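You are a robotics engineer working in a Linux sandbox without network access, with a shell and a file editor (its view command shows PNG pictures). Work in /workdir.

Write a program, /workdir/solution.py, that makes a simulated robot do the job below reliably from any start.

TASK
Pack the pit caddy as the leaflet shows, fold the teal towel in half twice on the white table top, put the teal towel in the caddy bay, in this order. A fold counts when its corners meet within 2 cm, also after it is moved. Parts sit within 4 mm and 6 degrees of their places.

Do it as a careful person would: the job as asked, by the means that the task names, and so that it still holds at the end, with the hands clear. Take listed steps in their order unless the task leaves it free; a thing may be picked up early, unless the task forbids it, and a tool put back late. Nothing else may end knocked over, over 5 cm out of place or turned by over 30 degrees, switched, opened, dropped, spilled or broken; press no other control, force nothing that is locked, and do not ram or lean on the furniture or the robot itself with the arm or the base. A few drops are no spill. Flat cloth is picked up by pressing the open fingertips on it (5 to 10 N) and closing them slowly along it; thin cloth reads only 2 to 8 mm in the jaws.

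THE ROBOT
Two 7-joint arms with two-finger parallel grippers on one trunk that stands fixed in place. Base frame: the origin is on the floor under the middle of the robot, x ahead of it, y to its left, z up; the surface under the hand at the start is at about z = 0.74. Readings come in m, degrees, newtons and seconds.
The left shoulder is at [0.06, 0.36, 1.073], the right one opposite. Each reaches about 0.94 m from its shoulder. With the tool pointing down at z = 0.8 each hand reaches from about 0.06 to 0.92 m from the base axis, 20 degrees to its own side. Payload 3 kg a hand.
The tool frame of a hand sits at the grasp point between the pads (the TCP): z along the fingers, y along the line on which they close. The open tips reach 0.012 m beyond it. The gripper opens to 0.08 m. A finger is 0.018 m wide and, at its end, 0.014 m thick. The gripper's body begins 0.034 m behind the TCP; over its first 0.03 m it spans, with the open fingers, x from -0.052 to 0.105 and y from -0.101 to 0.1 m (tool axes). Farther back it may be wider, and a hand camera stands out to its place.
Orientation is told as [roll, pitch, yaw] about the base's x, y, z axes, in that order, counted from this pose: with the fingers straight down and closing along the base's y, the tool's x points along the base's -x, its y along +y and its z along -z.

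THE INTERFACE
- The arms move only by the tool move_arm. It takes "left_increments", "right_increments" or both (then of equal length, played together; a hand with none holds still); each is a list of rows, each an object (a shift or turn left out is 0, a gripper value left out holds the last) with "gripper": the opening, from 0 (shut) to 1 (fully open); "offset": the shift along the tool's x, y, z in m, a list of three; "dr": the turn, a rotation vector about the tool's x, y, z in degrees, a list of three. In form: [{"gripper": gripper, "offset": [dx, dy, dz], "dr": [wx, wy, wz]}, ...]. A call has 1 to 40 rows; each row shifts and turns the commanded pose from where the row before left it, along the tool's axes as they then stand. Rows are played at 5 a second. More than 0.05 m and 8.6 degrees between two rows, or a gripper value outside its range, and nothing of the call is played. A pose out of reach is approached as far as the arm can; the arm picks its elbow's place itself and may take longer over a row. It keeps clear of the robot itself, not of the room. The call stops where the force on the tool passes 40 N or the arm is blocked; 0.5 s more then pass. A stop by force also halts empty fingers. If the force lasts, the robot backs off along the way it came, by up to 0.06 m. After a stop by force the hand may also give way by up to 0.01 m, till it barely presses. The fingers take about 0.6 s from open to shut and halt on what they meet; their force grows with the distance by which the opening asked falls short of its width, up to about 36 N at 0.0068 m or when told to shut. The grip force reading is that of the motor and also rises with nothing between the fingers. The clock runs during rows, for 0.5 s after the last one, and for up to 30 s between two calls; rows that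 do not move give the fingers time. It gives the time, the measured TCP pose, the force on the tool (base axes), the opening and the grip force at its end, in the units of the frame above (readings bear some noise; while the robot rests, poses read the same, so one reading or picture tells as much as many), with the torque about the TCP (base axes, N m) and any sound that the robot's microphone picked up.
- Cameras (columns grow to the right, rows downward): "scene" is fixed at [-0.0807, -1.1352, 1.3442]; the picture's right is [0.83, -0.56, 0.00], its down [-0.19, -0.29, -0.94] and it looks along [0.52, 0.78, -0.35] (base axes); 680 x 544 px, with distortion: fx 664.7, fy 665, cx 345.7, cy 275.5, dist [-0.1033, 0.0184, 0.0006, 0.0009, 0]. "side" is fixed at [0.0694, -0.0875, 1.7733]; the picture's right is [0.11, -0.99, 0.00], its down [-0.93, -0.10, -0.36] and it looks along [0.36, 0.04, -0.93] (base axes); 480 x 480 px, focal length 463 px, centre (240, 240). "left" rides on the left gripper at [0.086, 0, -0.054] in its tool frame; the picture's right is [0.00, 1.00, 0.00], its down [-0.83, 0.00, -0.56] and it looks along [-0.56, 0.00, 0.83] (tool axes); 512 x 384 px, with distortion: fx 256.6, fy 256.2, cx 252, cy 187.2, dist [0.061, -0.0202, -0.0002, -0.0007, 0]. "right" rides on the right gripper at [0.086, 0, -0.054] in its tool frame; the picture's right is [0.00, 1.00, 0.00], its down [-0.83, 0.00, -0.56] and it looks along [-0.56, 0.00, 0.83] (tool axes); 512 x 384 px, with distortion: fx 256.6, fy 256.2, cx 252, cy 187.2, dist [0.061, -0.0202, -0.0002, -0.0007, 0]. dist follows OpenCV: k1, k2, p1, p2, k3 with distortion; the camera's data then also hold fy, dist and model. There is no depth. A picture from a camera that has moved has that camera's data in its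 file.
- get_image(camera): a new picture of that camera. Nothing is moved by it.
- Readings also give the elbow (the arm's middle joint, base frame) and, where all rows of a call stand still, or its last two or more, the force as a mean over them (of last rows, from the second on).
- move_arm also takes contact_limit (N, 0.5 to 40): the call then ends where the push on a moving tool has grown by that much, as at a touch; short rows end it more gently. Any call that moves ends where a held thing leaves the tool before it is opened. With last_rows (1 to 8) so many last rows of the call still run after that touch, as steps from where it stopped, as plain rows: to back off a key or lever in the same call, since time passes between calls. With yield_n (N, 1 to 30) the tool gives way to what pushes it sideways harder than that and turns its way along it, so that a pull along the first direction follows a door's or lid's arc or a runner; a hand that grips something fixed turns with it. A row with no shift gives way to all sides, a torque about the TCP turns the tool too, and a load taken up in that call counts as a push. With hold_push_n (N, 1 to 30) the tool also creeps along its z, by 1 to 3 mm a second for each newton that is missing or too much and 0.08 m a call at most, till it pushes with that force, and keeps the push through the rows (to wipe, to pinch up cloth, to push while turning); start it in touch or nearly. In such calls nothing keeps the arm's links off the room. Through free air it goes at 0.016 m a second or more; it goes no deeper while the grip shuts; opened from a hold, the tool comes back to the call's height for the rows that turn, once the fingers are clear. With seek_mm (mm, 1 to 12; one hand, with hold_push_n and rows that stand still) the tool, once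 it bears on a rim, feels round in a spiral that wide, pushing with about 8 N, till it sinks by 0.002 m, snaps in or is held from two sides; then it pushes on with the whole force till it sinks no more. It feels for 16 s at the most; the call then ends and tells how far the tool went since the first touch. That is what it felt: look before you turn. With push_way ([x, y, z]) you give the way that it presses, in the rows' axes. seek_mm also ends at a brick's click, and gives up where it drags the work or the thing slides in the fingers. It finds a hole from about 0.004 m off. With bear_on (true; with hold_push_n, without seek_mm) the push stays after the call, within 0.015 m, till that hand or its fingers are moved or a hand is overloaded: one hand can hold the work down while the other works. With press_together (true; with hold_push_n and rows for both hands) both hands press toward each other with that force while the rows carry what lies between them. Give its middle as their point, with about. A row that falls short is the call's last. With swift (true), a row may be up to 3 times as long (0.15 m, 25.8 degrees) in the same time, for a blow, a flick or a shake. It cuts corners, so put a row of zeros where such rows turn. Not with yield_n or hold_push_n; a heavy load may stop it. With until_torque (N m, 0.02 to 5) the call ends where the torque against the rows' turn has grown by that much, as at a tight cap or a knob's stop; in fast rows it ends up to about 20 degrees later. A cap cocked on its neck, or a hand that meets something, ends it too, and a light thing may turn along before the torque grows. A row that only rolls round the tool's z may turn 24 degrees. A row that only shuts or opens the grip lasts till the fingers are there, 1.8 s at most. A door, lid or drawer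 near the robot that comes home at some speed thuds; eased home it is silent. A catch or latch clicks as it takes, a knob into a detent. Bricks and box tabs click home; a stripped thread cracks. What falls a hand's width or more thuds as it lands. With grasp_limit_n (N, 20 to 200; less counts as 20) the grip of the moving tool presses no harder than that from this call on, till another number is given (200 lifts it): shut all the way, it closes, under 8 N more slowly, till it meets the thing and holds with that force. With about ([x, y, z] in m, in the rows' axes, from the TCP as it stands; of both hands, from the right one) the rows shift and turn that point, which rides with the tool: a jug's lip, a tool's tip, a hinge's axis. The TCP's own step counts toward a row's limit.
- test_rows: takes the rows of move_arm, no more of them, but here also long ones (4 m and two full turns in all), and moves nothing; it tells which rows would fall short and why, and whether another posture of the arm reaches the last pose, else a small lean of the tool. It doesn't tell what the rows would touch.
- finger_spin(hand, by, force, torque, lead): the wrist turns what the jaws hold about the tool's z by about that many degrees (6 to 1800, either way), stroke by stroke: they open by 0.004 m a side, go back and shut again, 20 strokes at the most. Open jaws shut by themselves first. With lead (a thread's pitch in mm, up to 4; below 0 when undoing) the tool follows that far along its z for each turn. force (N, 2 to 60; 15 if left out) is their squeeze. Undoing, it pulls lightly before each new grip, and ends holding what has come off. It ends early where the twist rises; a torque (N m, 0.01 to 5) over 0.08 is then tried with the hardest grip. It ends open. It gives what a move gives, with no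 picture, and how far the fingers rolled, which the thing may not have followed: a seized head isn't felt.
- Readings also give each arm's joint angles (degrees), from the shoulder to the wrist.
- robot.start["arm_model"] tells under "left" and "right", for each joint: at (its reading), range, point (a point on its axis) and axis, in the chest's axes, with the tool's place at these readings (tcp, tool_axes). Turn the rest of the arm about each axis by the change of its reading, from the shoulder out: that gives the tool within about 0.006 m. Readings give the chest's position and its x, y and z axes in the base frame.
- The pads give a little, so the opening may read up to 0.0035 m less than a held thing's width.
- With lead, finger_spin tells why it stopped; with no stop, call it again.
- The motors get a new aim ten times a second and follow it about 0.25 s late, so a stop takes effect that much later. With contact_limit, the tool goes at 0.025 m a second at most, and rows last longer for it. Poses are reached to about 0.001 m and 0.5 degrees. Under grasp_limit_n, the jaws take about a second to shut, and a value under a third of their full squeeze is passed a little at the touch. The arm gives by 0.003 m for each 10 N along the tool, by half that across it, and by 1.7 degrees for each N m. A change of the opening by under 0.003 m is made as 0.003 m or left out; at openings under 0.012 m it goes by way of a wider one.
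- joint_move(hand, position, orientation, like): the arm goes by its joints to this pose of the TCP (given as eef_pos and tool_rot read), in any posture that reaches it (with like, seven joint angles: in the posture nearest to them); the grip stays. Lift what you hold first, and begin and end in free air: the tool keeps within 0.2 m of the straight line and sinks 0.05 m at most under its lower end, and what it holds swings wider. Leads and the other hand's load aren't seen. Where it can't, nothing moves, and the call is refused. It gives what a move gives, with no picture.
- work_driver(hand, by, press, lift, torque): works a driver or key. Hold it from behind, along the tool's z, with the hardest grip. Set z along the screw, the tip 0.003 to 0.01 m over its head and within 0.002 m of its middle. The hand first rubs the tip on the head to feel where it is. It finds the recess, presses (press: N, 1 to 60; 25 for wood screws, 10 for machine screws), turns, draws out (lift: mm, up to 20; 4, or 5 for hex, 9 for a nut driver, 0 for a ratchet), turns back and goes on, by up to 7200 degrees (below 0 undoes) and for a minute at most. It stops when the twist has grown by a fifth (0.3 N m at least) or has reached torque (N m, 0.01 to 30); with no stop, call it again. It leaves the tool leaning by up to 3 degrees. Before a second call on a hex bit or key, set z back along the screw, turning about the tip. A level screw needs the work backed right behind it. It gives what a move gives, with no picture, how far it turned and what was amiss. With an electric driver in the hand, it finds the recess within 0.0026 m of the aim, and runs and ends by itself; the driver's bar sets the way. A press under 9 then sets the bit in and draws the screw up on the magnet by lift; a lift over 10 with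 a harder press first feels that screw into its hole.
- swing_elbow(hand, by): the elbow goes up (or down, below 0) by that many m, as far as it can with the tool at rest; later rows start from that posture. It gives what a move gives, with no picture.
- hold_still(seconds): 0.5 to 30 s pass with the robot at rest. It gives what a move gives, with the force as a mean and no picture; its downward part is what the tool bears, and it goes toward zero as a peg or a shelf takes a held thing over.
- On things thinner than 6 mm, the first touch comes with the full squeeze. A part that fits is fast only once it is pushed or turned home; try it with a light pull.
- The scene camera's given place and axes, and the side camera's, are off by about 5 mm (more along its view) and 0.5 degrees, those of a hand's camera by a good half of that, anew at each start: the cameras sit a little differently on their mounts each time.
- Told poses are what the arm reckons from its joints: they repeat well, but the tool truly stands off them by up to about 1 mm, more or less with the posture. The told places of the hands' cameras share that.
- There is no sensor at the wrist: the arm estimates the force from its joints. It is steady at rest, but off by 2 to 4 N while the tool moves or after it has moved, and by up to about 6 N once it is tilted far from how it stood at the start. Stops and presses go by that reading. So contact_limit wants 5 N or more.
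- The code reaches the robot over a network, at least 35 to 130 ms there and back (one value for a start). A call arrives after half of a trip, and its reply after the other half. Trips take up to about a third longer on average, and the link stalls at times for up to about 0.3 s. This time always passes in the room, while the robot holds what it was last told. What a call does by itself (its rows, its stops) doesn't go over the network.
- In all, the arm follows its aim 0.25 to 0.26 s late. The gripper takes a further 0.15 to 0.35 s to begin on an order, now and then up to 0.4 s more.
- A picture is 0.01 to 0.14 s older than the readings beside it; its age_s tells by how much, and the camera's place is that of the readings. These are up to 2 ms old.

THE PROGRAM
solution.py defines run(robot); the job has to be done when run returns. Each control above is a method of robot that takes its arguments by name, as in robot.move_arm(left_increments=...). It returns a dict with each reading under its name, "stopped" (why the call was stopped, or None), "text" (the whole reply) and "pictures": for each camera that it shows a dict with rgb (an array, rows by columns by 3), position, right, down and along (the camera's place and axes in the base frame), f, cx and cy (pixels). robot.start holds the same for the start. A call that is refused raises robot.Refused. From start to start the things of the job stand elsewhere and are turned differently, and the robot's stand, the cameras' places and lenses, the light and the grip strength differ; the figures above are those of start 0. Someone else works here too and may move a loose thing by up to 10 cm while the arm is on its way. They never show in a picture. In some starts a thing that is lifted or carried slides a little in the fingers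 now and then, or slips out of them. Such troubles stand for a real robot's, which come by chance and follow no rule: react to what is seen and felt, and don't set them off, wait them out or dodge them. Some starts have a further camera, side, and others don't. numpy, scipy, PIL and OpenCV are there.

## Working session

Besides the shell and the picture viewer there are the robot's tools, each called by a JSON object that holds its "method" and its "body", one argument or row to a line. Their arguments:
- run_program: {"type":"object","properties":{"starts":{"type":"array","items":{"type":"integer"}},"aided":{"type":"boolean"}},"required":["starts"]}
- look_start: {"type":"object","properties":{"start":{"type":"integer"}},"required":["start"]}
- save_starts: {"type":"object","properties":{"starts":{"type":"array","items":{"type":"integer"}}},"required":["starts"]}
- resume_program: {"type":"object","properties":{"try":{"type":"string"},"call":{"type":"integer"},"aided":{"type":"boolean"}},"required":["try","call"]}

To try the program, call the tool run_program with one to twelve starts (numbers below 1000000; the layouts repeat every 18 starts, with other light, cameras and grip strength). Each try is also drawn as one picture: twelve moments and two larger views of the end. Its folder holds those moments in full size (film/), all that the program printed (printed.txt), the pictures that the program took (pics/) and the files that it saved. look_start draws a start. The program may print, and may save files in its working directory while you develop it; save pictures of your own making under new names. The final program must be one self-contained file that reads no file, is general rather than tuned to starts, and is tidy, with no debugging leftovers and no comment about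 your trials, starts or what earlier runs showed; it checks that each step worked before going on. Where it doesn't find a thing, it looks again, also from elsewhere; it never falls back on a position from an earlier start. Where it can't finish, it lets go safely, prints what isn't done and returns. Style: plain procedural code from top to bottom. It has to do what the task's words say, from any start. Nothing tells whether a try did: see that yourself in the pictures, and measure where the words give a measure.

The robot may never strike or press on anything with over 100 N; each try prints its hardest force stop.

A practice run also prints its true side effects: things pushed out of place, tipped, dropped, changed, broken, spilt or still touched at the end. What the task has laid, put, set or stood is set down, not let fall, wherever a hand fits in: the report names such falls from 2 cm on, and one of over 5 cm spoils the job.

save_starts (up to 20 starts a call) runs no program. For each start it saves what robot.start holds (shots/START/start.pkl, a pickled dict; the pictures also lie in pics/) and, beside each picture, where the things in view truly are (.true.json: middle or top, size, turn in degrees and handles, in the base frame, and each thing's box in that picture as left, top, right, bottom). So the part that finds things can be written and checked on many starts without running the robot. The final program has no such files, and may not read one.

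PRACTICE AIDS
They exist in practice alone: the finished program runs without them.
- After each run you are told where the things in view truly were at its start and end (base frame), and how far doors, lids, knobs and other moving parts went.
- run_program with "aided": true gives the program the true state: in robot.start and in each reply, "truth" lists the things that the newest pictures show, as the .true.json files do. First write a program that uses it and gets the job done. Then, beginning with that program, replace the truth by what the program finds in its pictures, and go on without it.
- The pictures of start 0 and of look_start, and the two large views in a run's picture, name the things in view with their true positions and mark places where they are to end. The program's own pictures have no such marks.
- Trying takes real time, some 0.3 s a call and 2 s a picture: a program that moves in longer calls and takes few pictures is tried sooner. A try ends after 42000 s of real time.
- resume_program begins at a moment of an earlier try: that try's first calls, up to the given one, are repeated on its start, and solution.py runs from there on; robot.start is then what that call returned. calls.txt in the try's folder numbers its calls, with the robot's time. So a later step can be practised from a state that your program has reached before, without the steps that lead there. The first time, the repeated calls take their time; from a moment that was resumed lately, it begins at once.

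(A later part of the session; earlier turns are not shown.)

View /workdir/w/a.png

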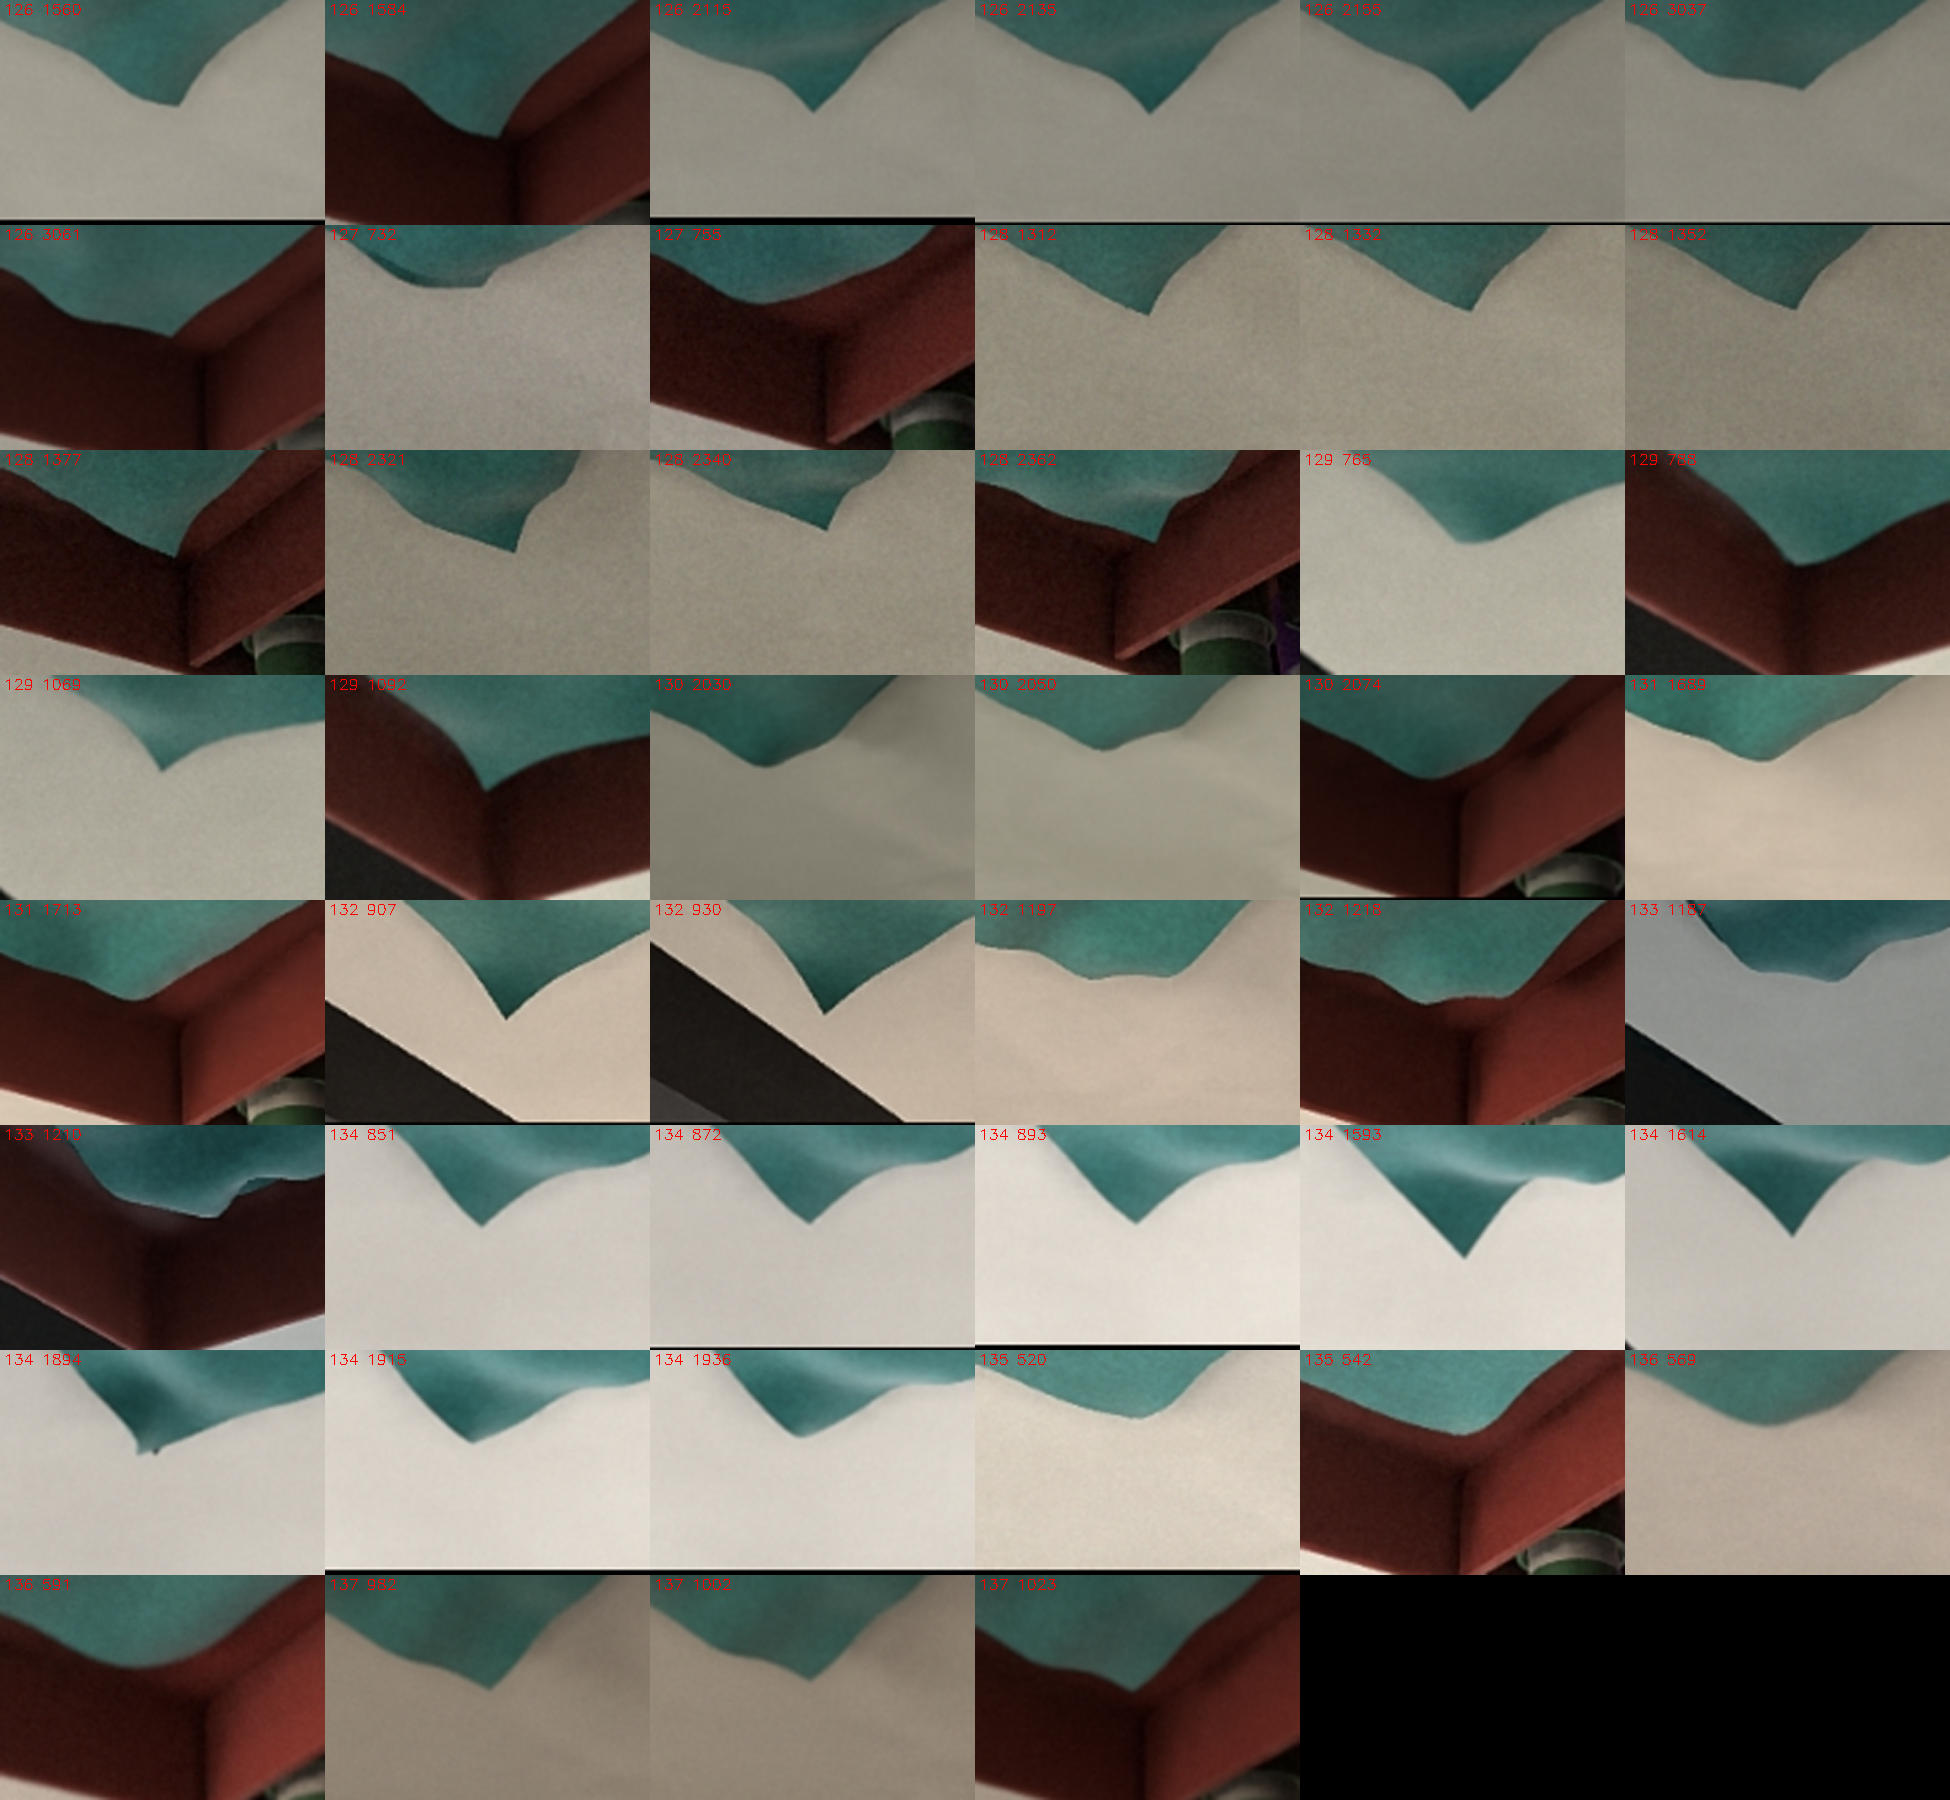

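View /workdir/w/m_107_128.png

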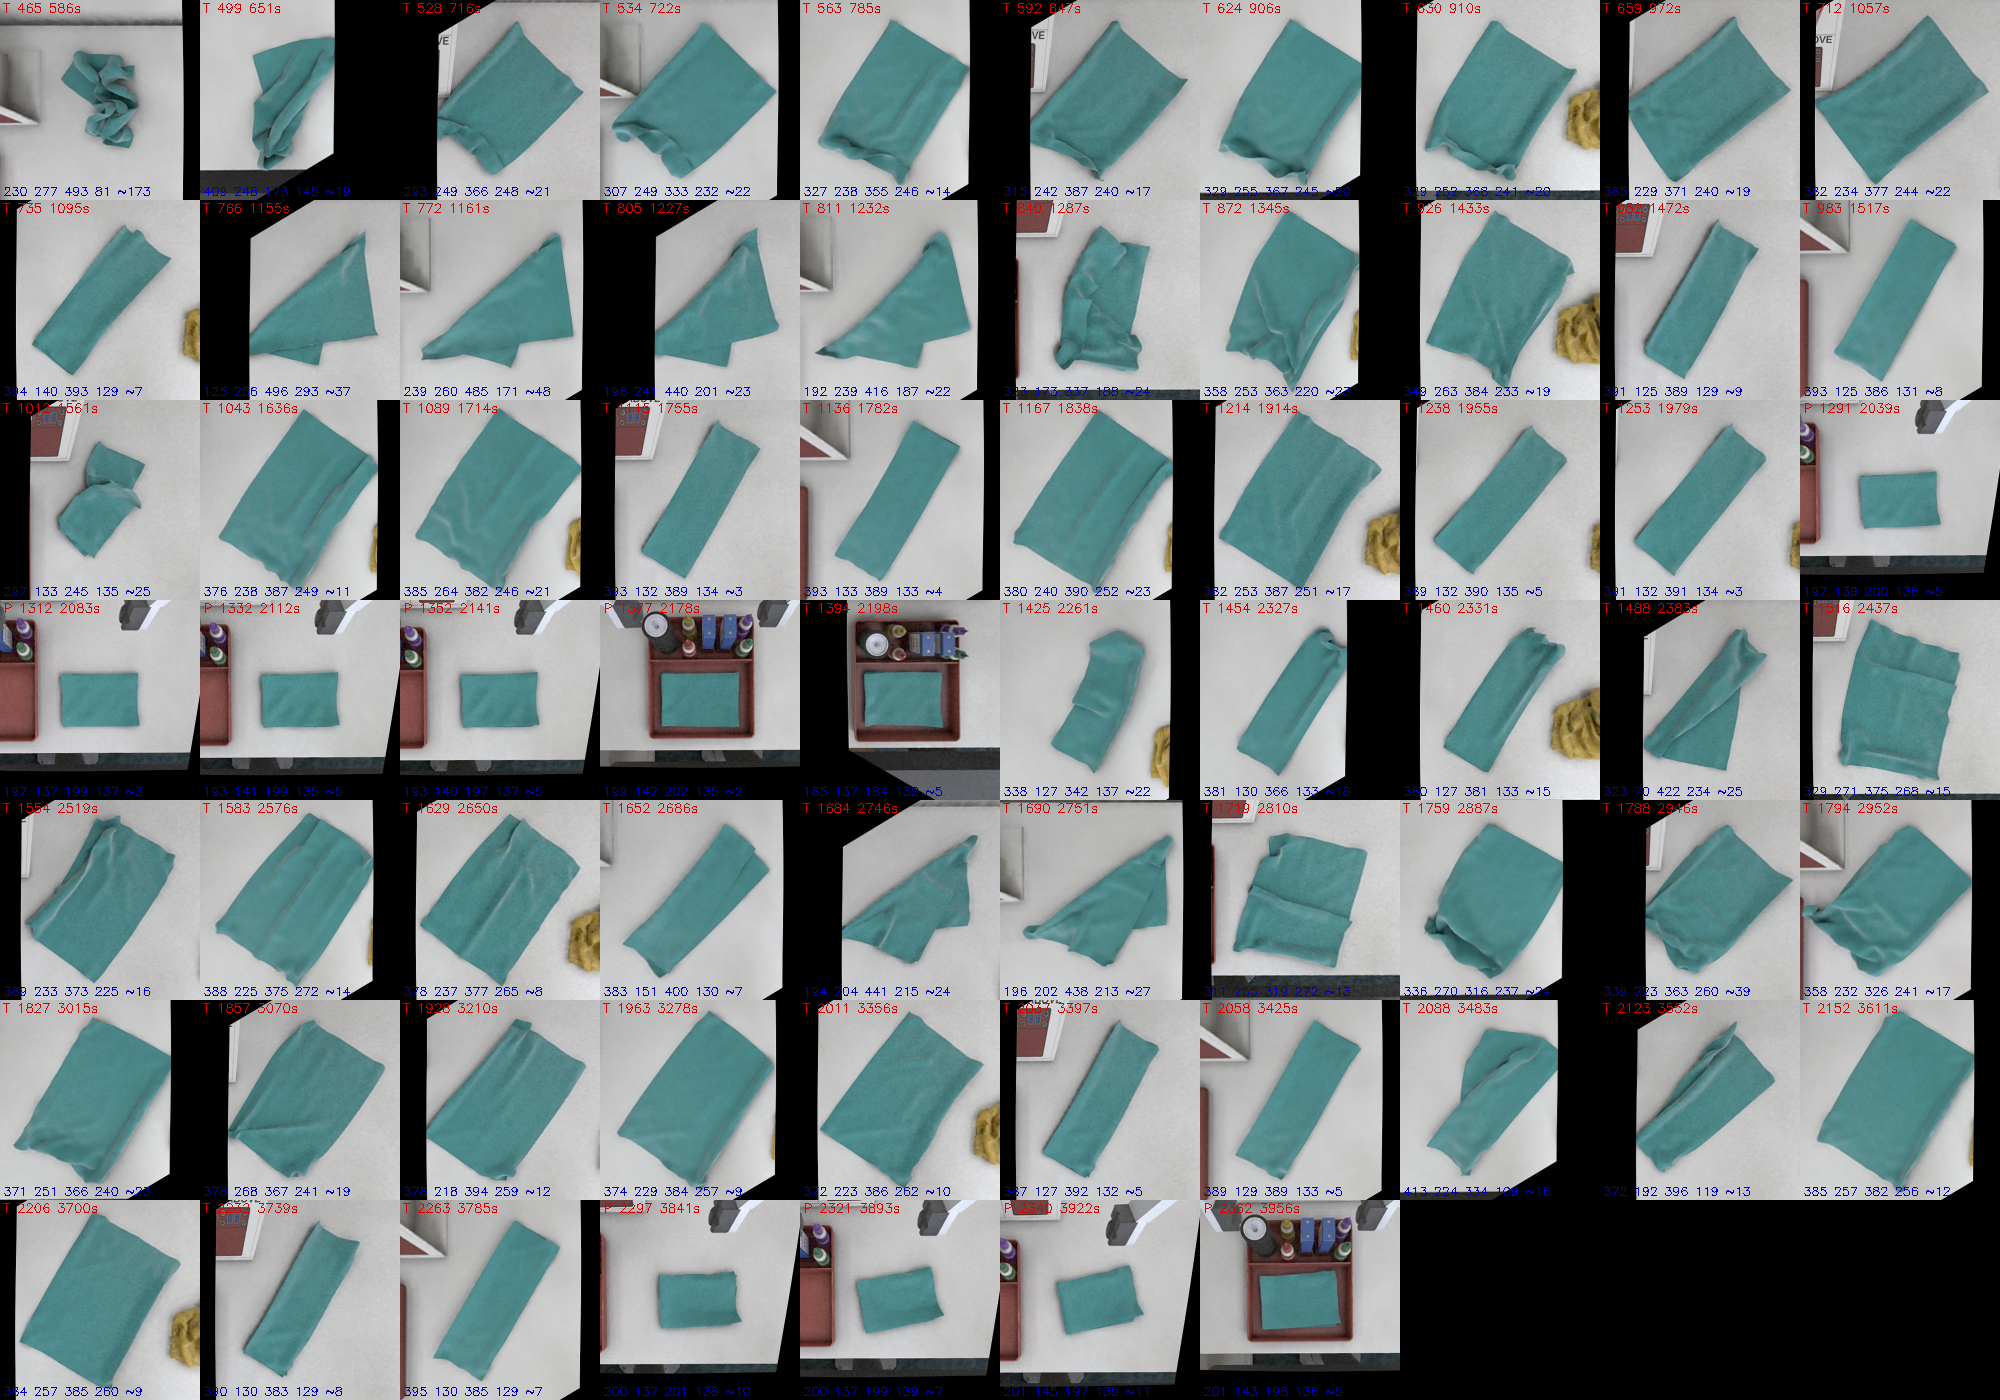

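View /workdir/w/m_107_130.png

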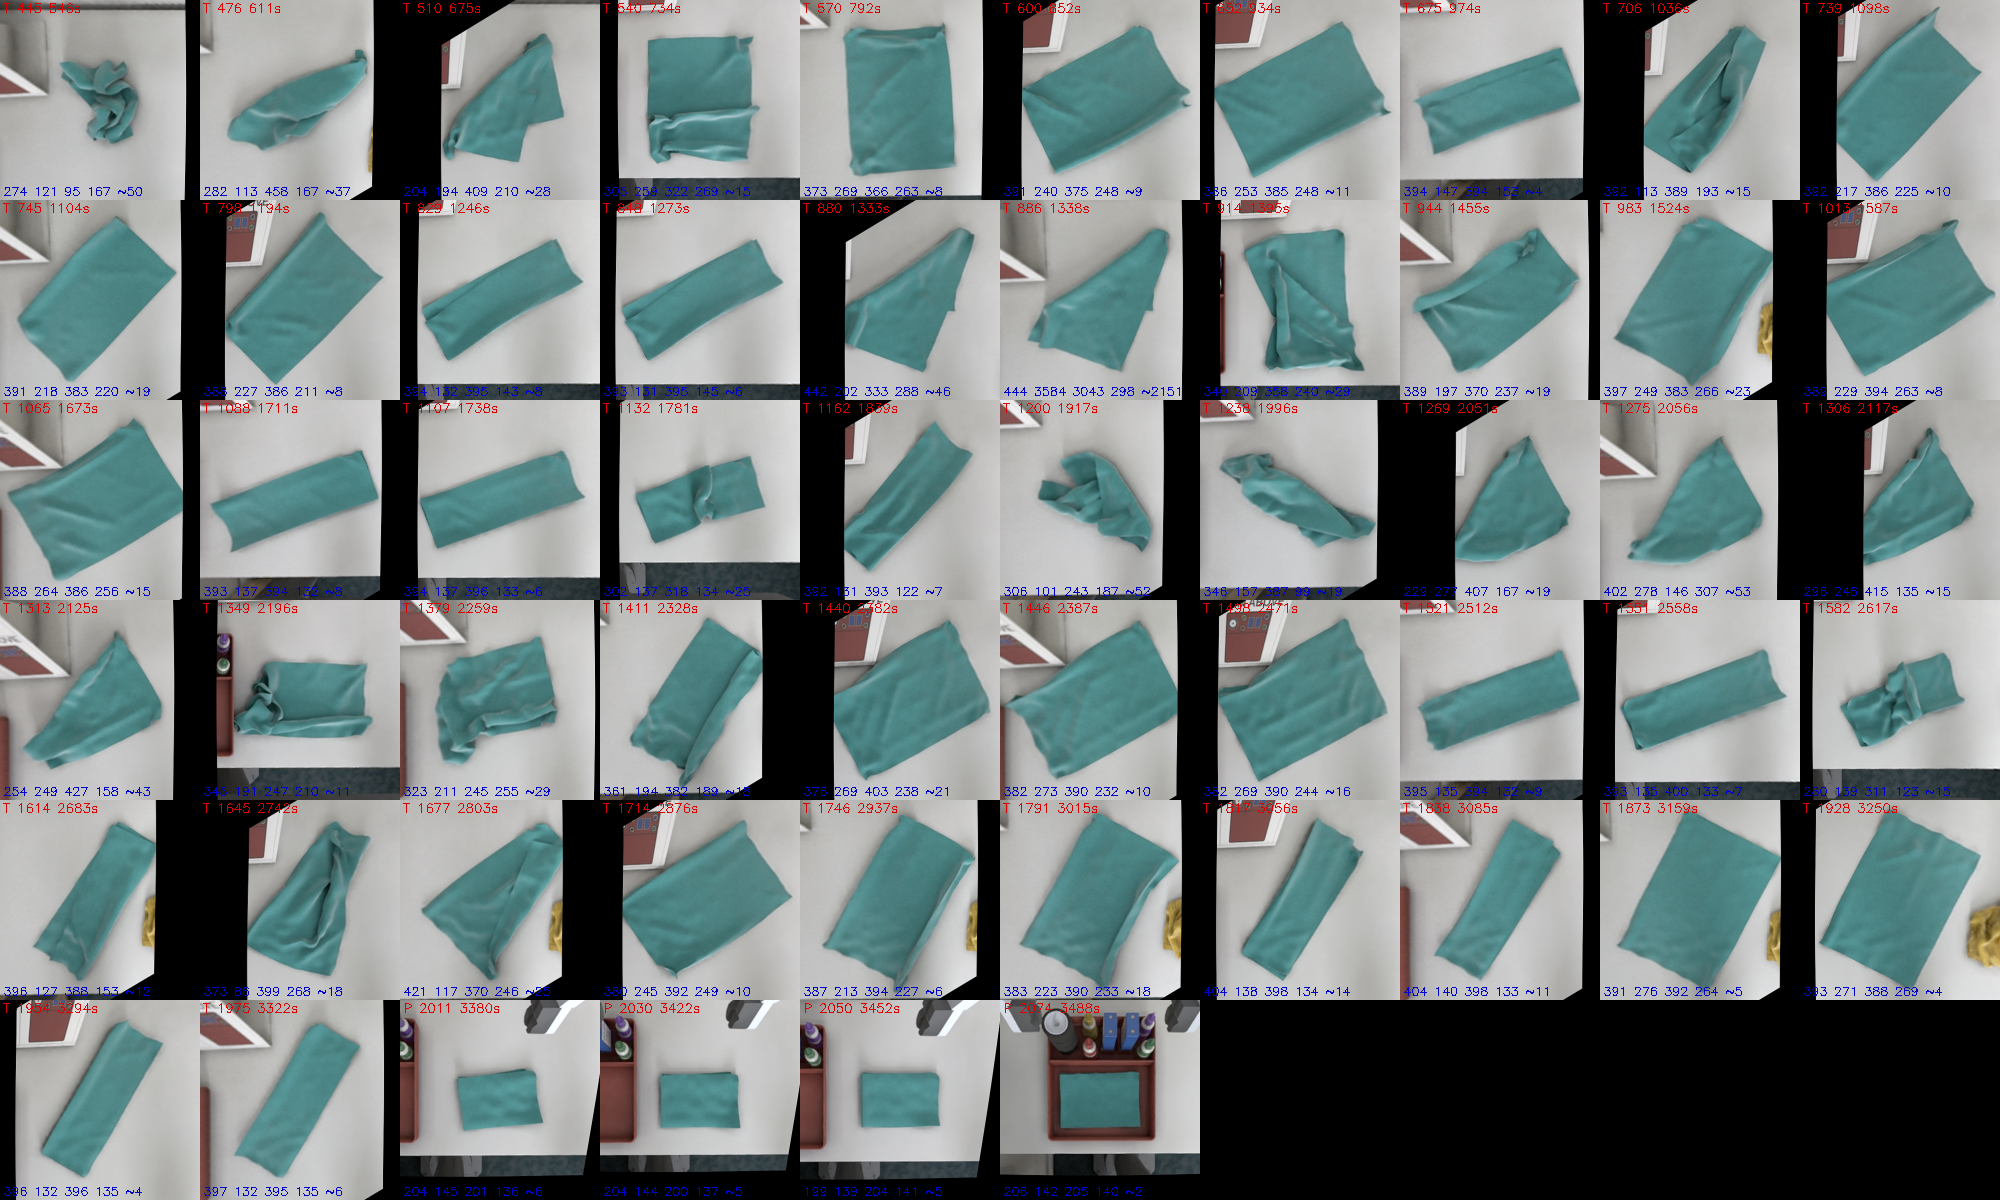

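```bash
cd /workdir/w && python3 -c "
import cv2,numpy as np
cv2.imwrite('b.png',np.vstack([cv2.imread('m_107_%d.png'%s) for s in (131,132)]))"; python3 seq.py 101 102 103 104 105; cat e5.py
```

```text
101_start62 . 26 38 21 S++++ F(4,11) x! 36 35 35 36 34 S++++++++ h 35 S++++++++++ h 37 S++++ h 34 S++++ h 33 S+++ F(6,19) Xl[3.3,4.6] T21 S+ d! T19 | 13 30 38 41 19 S++++ 37 S+++++++ h 37 S+++ h 35 S++++ h 36 S++++ h 36 S+++ F
101_start63 . 27 25 S++++ l S++++ one 38 20 S++ h 35 S+++ F(37,3) Xl[4.9,13.8] giveup one 19 22 S++++ h 32 S++++ 35 S++++ h 33 S++++++++ h 34 S++++ h 30 S++++ h 33 S++++ h 35 S++++ h 35 h 34 S++++ h 35 S+++ F(21,10) Xr[3.8,4.9] T19 S+ T14 B12 S+ B13 | DONE
101_start64 . one 27 31 S++++ 31 31 20 16 S++++ F(77,7) Xr[0.0,44.9] giveup 35 S+++ h 34 S++++ h 35 S++++ h 34 S++++ h 35 S++++ h 35 S++++ h 35 S+++ F(13,4) Xl[0.0,44.9] giveup 36 45 18 S+++++ h 33 S++++ F(1,12) Xr[0.0,44.9] giveup 37 40
101_start65 . one 14 18 19 24 S++++ 32 S+++ h 34 S++++ h 35 S++++ F(2,12) Xl[3.0,4.2] T19 S+ T22 | 16 37 17 37 S++++ F(4,8) Xr[2.6,4.7] T18 S+ T17 | one 44 40 17 31 S++++ h 30 S++++ F(9,17) Xr[2.3,3.2] T63 | 14 one
101_start66 . one l 21 27 one 23 21 22 S++++ 31 S++++++++ h 33 S++++ h 34 S++++ h 35 S++++ h 34 h 29 S++++ 35 S+++++ h 34 S++++++ h 36 S++++ h 36 S+++ F(4,7) Xl[4.9,4.6] T17 S+ T16 B13 S+ B14 | DONE
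101_start67 . one 29 20 38 h 25 S++++++++ h 36 S++++ h 32 S++++ h 33 S+++++++ h 34 S++++ h 35 S+++++ h 34 S++++ h 36 S+++++++ h 31 S++++ h 35 h 32 S++++ h 26 h 32 S+++-+++ h 34 S++++ F(24,20) Xl[3.5,4.8] T37 S+ T35 B63 S+ T24 | one one 40 one 33 35
101_start68 . one 28 34 S++++ h 35 S++++ F(43,40) Xr[0.0,80.0] giveup 37 38 S+++ F(19,11) Xr[3.1,79.4] giveup 35 37 32 S+++ h 39 S+++ F(40,39) Xl[3.4,4.3] T55 S+ d! T59 S+ d! T60 | 14 30 S+++++ h 27 S++++ h 37 S++++ h 38 S++++ h 35 S++++ h 37 S++++ h 35 S++++++++ h 35 S+++++++ h 33
101_start69 . 34 30 32 32 43 39 17 38 S++++ h 31 S++++ h 37 h 32 S++++ h 36 S+++ h 35 S++++ h 34 S++++++++++++ h 30 h 37 S++++ h 37 S++++ h 33 S+++ F(9,9) Xl[3.0,4.3] T21 | 13 28 S++++++++ h 33 S++++ h 35 S++++ h 26 S+++++-+ 36
102_start70 .
102_start71 . one 12 29 32 h F(4,14) Xr[4.0,4.7] giveup 18 26 33 one 29 28 33 13 27 23 27 33 32 h 30 h F(24,12) 37 h F(8,9) Xl[4.0,4.7] T26 | 13 33 h 27 h 32 h 30 h F
102_start72 . one 39 45 35 h F(5,15) Xl[5.1,5.1] T19 T18 P18 B10 | DONE
102_start73 . 31 28 30 27 39 22 34 one 44 25 20 31 29 28 28 one 24 38 45 23 31 27 28 h 28 33 h 27 32 h 31 h 34 h F
102_start74 . one 20 21 one 36 34 h F(4,4) Xl[4.2,4.4] giveup 15 giveup one 29 39 42 27 35 28 34 h 30 h F(22,28) 36 36 34 35 35 h 31 h F(23,30) 35 l 38 35
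102_start75 . one 24 16 34 h F(7,11) Xl[3.2,4.2] T22 T13 B14 | DONE
102_start76 . one 42 23 35 40 23 42 22 30 31 32 h F(12,27) Xr[3.4,4.7] giveup 16 18 30 39 22 40 33 34 h 30 h 32 h 31 h 35 h 30 h 29 29 h 35 h F
102_start77 . one one 33 h 23 33 24 32 26 30 20 28 23 30 25 31 27 one 34 40 22 35 l h 27 32 31 32 h 35 h 33 h F(43,13) 37
102_start78 . 25 15 27 34 h F(14,31) Xr[4.4,4.8] T23 T24 P21 B22 P22 | l l l l l l l l l l l l l l l l l l l l l l l l
102_start79 .
103_start70 . one 13 31 32 29 21 22 h 35 h F(2,8)n 36 h F(5,7) Xr[3.9,5.1] T10 T12n | 15 38 h 32 h 33 h 35 h 34 h 35 h F(20,20)n 38 h 35 h F(39,39) 37 h F(10,14) 39 h 20 28 36 h 36 h 19 36 h 14 31 39 30 36 21 33 35 37 22 28 21 27 one 34 32 h f! 36 h 35 h F(38,19)n 36 21 32 h 36 h 36 h 37 h 34 h 32 h f! 36 h F(30,29)n 35 22 36 h 37 h 40 h 23 h F(12,17)n 37 one
103_start80 . 18 20 22 34 h 30 h f! 36 h f! 33 h F(34,43) 35 h F(5,8) 37 37 h 34 h F(6,12) Xr[3.1,4.3] T19 T19 B13 | DONE
103_start81 . 26 33 33 h 34 h F(5,2) Xl[3.9,5.0] T16 T9 B7 | DONE
103_start82 . 32 22 one 43 29 21 32 32 35 l h 36 h F(20,5)n 37 h F(24,4)n 38 36 29 31 34 34 h 36 h 36 h 34 h 36 h l 32 h 36 h 35 h 33 h 37 h 33 h 35 h F(49,9) Xr[3.3,79.9] giveup 36 35 36 40 43 40 41 42 42 15 20 28 31 l 27 41 39 19 38 30 32 24 16 32 h F(17,17)n 36 34 44 43 21 32 h f! l h f! 34 h 34 h F(29,40)n 32
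103_start83 .
103_start84 . one 27 32 43 14 36 33 33 h 35 h F(10,34) Xl[3.3,4.4] T36 T35n | 17 22 32 33 h 36 h 38 h F(16,32) 37 35 36 37 33 h F(7,27)n 36 h F(10,28)n 35 39 h 36 h F(7,14) Xl[4.1,4.4] T39 T37 B13 | DONE
103_start85 . one 40 22 28 h F(6,7) Xl[2.9,3.6] giveup 19 one 34 35 h 35 h F(29,23)n 36 17 33 h 35 h 35 h F(32,35)n 45 23 22 25 one 37 32 h F(19,19)n 39 37 h 34 h 38 h F(22,9) Xr[4.3,45.1] giveup 37 38 34 one 34 37 h F(52,4) Xl[3.1,12.0] T188 | 16 38 26 21 41 45 45 19 32 36 h 35 h F(33,18)n l 37 h F(13,6) Xr[3.6,4.8] T22 T22 B21 | DONE
103_start86 . one 37 19 20 35 h F(6,5) Xl[4.2,4.7] T15 T15 B10 | DONE
04_start102 . one 30 h 31 S+-++ h F(7,7) Xr[3.6,4.9] T13 T10 B8 | DONE
104_start83 . 34 29 S++++ 31 S++++ h 33 S++++ h 37 S++++ h F(27,11)n++(11,9) Xr[4.3,4.7] T25 T24 B12 | DONE
104_start87 . 33 22 33 S++++ h 33 S++++ h F(5,53)n+(12,50) Xl[3.2,4.4] T53 T52n | 15 35 S++++ h 35 S++++ h F(43,41)n++(46,42)n 35 39 35 S++++ h F(15,3)+(12,2) Xl[3.6,4.4] T26 T22n | one 35 35 S++++ 35 S++++ h 32 S++++ h 37 S++++ h 38 S+++ h 35 S+++ h 35 S++++ h 35 S++++ h 35
104_start88 . one 34 S++++ 34 S++++ h F(55,18)n++(54,18) Xr[4.8,7.5] T58 | 14 33 18 S++++ 37 S++++ h F(22,31)++(29,29) Xr[3.4,3.4] T30 | one 32 38 20 S++++ 21 S++++ 24 S++ h F(13,18) Xr[4.4,4.8] T50 | 14 34 45 21 S++++ 24 29 S+++ h 34
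104_start89 . one one 28 30 23 S++++ 30 S++++ 35 S++++ 34 S++++ h F(9,5)n+(8,5) Xl[4.0,4.4] T17 T15 B15 | DONE
104_start90 . one one 37 27 20 39 35 S++++ h F(5,4)+(6,6) Xl[3.2,5.0] T20 T15 B8 | DONE
104_start91 . one 42 18 28 29 S++++ 35 S++++ h F(11,15) Xr[3.2,4.0] T29 T25n | one l 21 35 h 35 S++++ h F(2,21) Xl[3.4,4.0] T25 T23 B22 | DONE
104_start92 . one 36 h 35 S++++ h F(10,7) Xr[2.9,3.8] T19 T18 B9 | DONE
104_start93 . one 29 16 S++++ 36 S+++ h F(8,10) Xl[4.0,4.7] T17 | one 44 21 30 S++++ one 40 20 27 28 23 S++++ 22 S++++ 32 S++++ h 38 S++++ h 33 S++-+ h F(18,52)n++(10,49)n 38 19 31 S++++ 38 S++++ h F
104_start95 . one 36 30 S++++ h F(34,20) Xl[2.7,80.0] giveup 34 34 45 23 S++++ 31 S++++ h F(43,6) Xl[2.6,80.0] giveup 34 34 S+++ h F(9,24)+(8,8) Xl[5.6,5.5] T22 T21 B17 | DONE
104_start97 . 28 22 one 33 32 S++++ h F giveup(32,268) 22 S++-+ h 25 S++++ 34 S++++ h 36 S++++ h F(36,4)n+(26,11)n 37 S+++ h F(30,3)n+(28,7)n 36 36 h 34 35 h 42 32 31 23 30 S++++ 33 S++++ 32 S++++ h 34 S++++ 36
104_start99 . 24 32 44 22 34 S+++ h F(16,9)+(8,9) Xl[3.0,5.1] giveup 16 29 30 33 S+-++ h F(20,8)+(26,9) Xr[3.9,4.3] T12 T13 B19n | one 38 h 35 S+++ h F(10,34)n+(11,22) Xl[3.2,5.3] T32 T28n | 16 13 28 22 30 S++++ 34 S+++ h F(19,15)+(18,15)n 38
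05_start109 . 24 one 43 44 33 h S++++ h F(16,10) Xr[5.2,4.0] T88 | one 32 h S++++ h F(6,3) Xr[3.4,4.6] T28 | 13 26 32 44 34 h S++++ h F
05_start110 . 31 31 h h h 31 one 35 h h h 35 h S+++ h F(11,6) Xr[4.6,45.1] giveup 41 h h h 35 h S++++ h F(7,9)+(7,5) Xl[3.5,3.8] giveup 19 43 40 30 36 h S++++ h F(15,3)nn++(12,6) Xl[6.2,5.4] giveup 14 22
05_start111 . one 40 29 15 38 h S+++ h F(9,15)+(9,6) Xl[4.5,5.0] T17 T16 B12 | DONE
05_start113 . one 34 31 33 h S++++ h F(4,22)+(2,19) 38 h S++++ h h 37 h h h 37 h S++++ h F(14,7)+(9,7) Xr[3.5,3.5] T95 | 14 44 22 28 31 34 h h h 33 h S++++ h F(16,18)+(15,17) 38
05_start114 . 21 31 33 36 h h h 38 36 20 h h h 35 h h h 36 h h h 35 h S++++ h F(22,21)n++(27,19)n 37 36 h S++++ h F(4,16)+(4,15) Xr[4.0,8.2] T18 T12 B11 | DONE
05_start116 . 24 41 44 18 35 h S++++ h F(7,5) Xl[4.3,5.0] T19 T16 S+ T16 d! T16 S+ T17 | one 17 36 33 h S++++ h h 35 h S++++ h F(10,12)+(10,11) Xl[3.1,4.8] T26 T22 S+ T21 S+ T21 | one 17 38 h h h 37
05_start117 . 20 24 27 29 32 h S++++ h F(4,12)n+(5,9) Xl[4.1,4.8] T17 T16 B13 | DONE
05_start118 .
05_start120 . one 24 30 28 30 28 19 24 h S++- h F(41,9)n+(43,9) Xl[2.1,80.1] giveup 36 36 h S++++ h F(11,10)n++(12,5) Xl[3.3,4.2] giveup 22 32 34 34 h h h 35 h h h 36 h S++++ h F
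05_start121 .
05_start122 . one 13 34 34 37 h S++++ h F(8,2) Xl[3.2,4.5] T27 T21 B14 | DONE
05_start124 . one 20 31 33 h S+++ h F(5,8) Xr[4.6,4.6] T21 T17n S+ T18 d! T18 d! T18 d! T18 d! T18 d! T18 d! T18 d! T18 d! T18 d! | 16 32 31 36 h S++++ h F(9,15)++(10,9) Xr[4.1,4.6] T22 T20 S+ T21 S+ T23 | 15 35 19 31 26 34 34

# ---- batch: own verifier decides, truth logged
MOST_SECONDS = 2150
def tgap(robot, tag):
    c = truth_corners(); w = state["way"]
    if c is None or not w.any(): log("GAP", tag, "none"); return 1.0
    d = c - c.mean(0); g = length(c[:, None] - c).max()
    log("GAP", tag, round(g * 1000), np.round(np.c_[d[:, :2] @ w, d[:, :2] @ left_of(w) * -state["hems"], c[:, 2] - .74] * 1000).ravel()); return g
_tr = take_ridge
def take_ridge(robot, first, *a):
    r = _tr(robot, first, *a)
    log("RIDGE", first, r, state["width"], state["pose"]); return r
_sp = see_packet
def see_packet(robot):
    v, o = _sp(robot); _D["bay"] = o is not None and (np.abs(caddy_spots(o) - BAY) < BAY_HALF + 0.002).all()
    _D["g"] = tgap(robot, "bay" if _D["bay"] else "table")
    return v, o
for _n in ("roughness", "rise_at", "shade_step", "corners_meet", "sits_in"): _wrap(_n, args=False)
_st = stow_towel
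def stow_towel(robot):
    r = _st(robot); log("STOWED", r, _D["g"]); return r
_ft = pack_towel
def pack_towel(robot):
    log("PACKED"); _ft(robot); log("DONE")
    print("t", state["reply"]["t"], "gap", _D["g"])

_wrap("smooth_corner"); _wrap("stroke")
```

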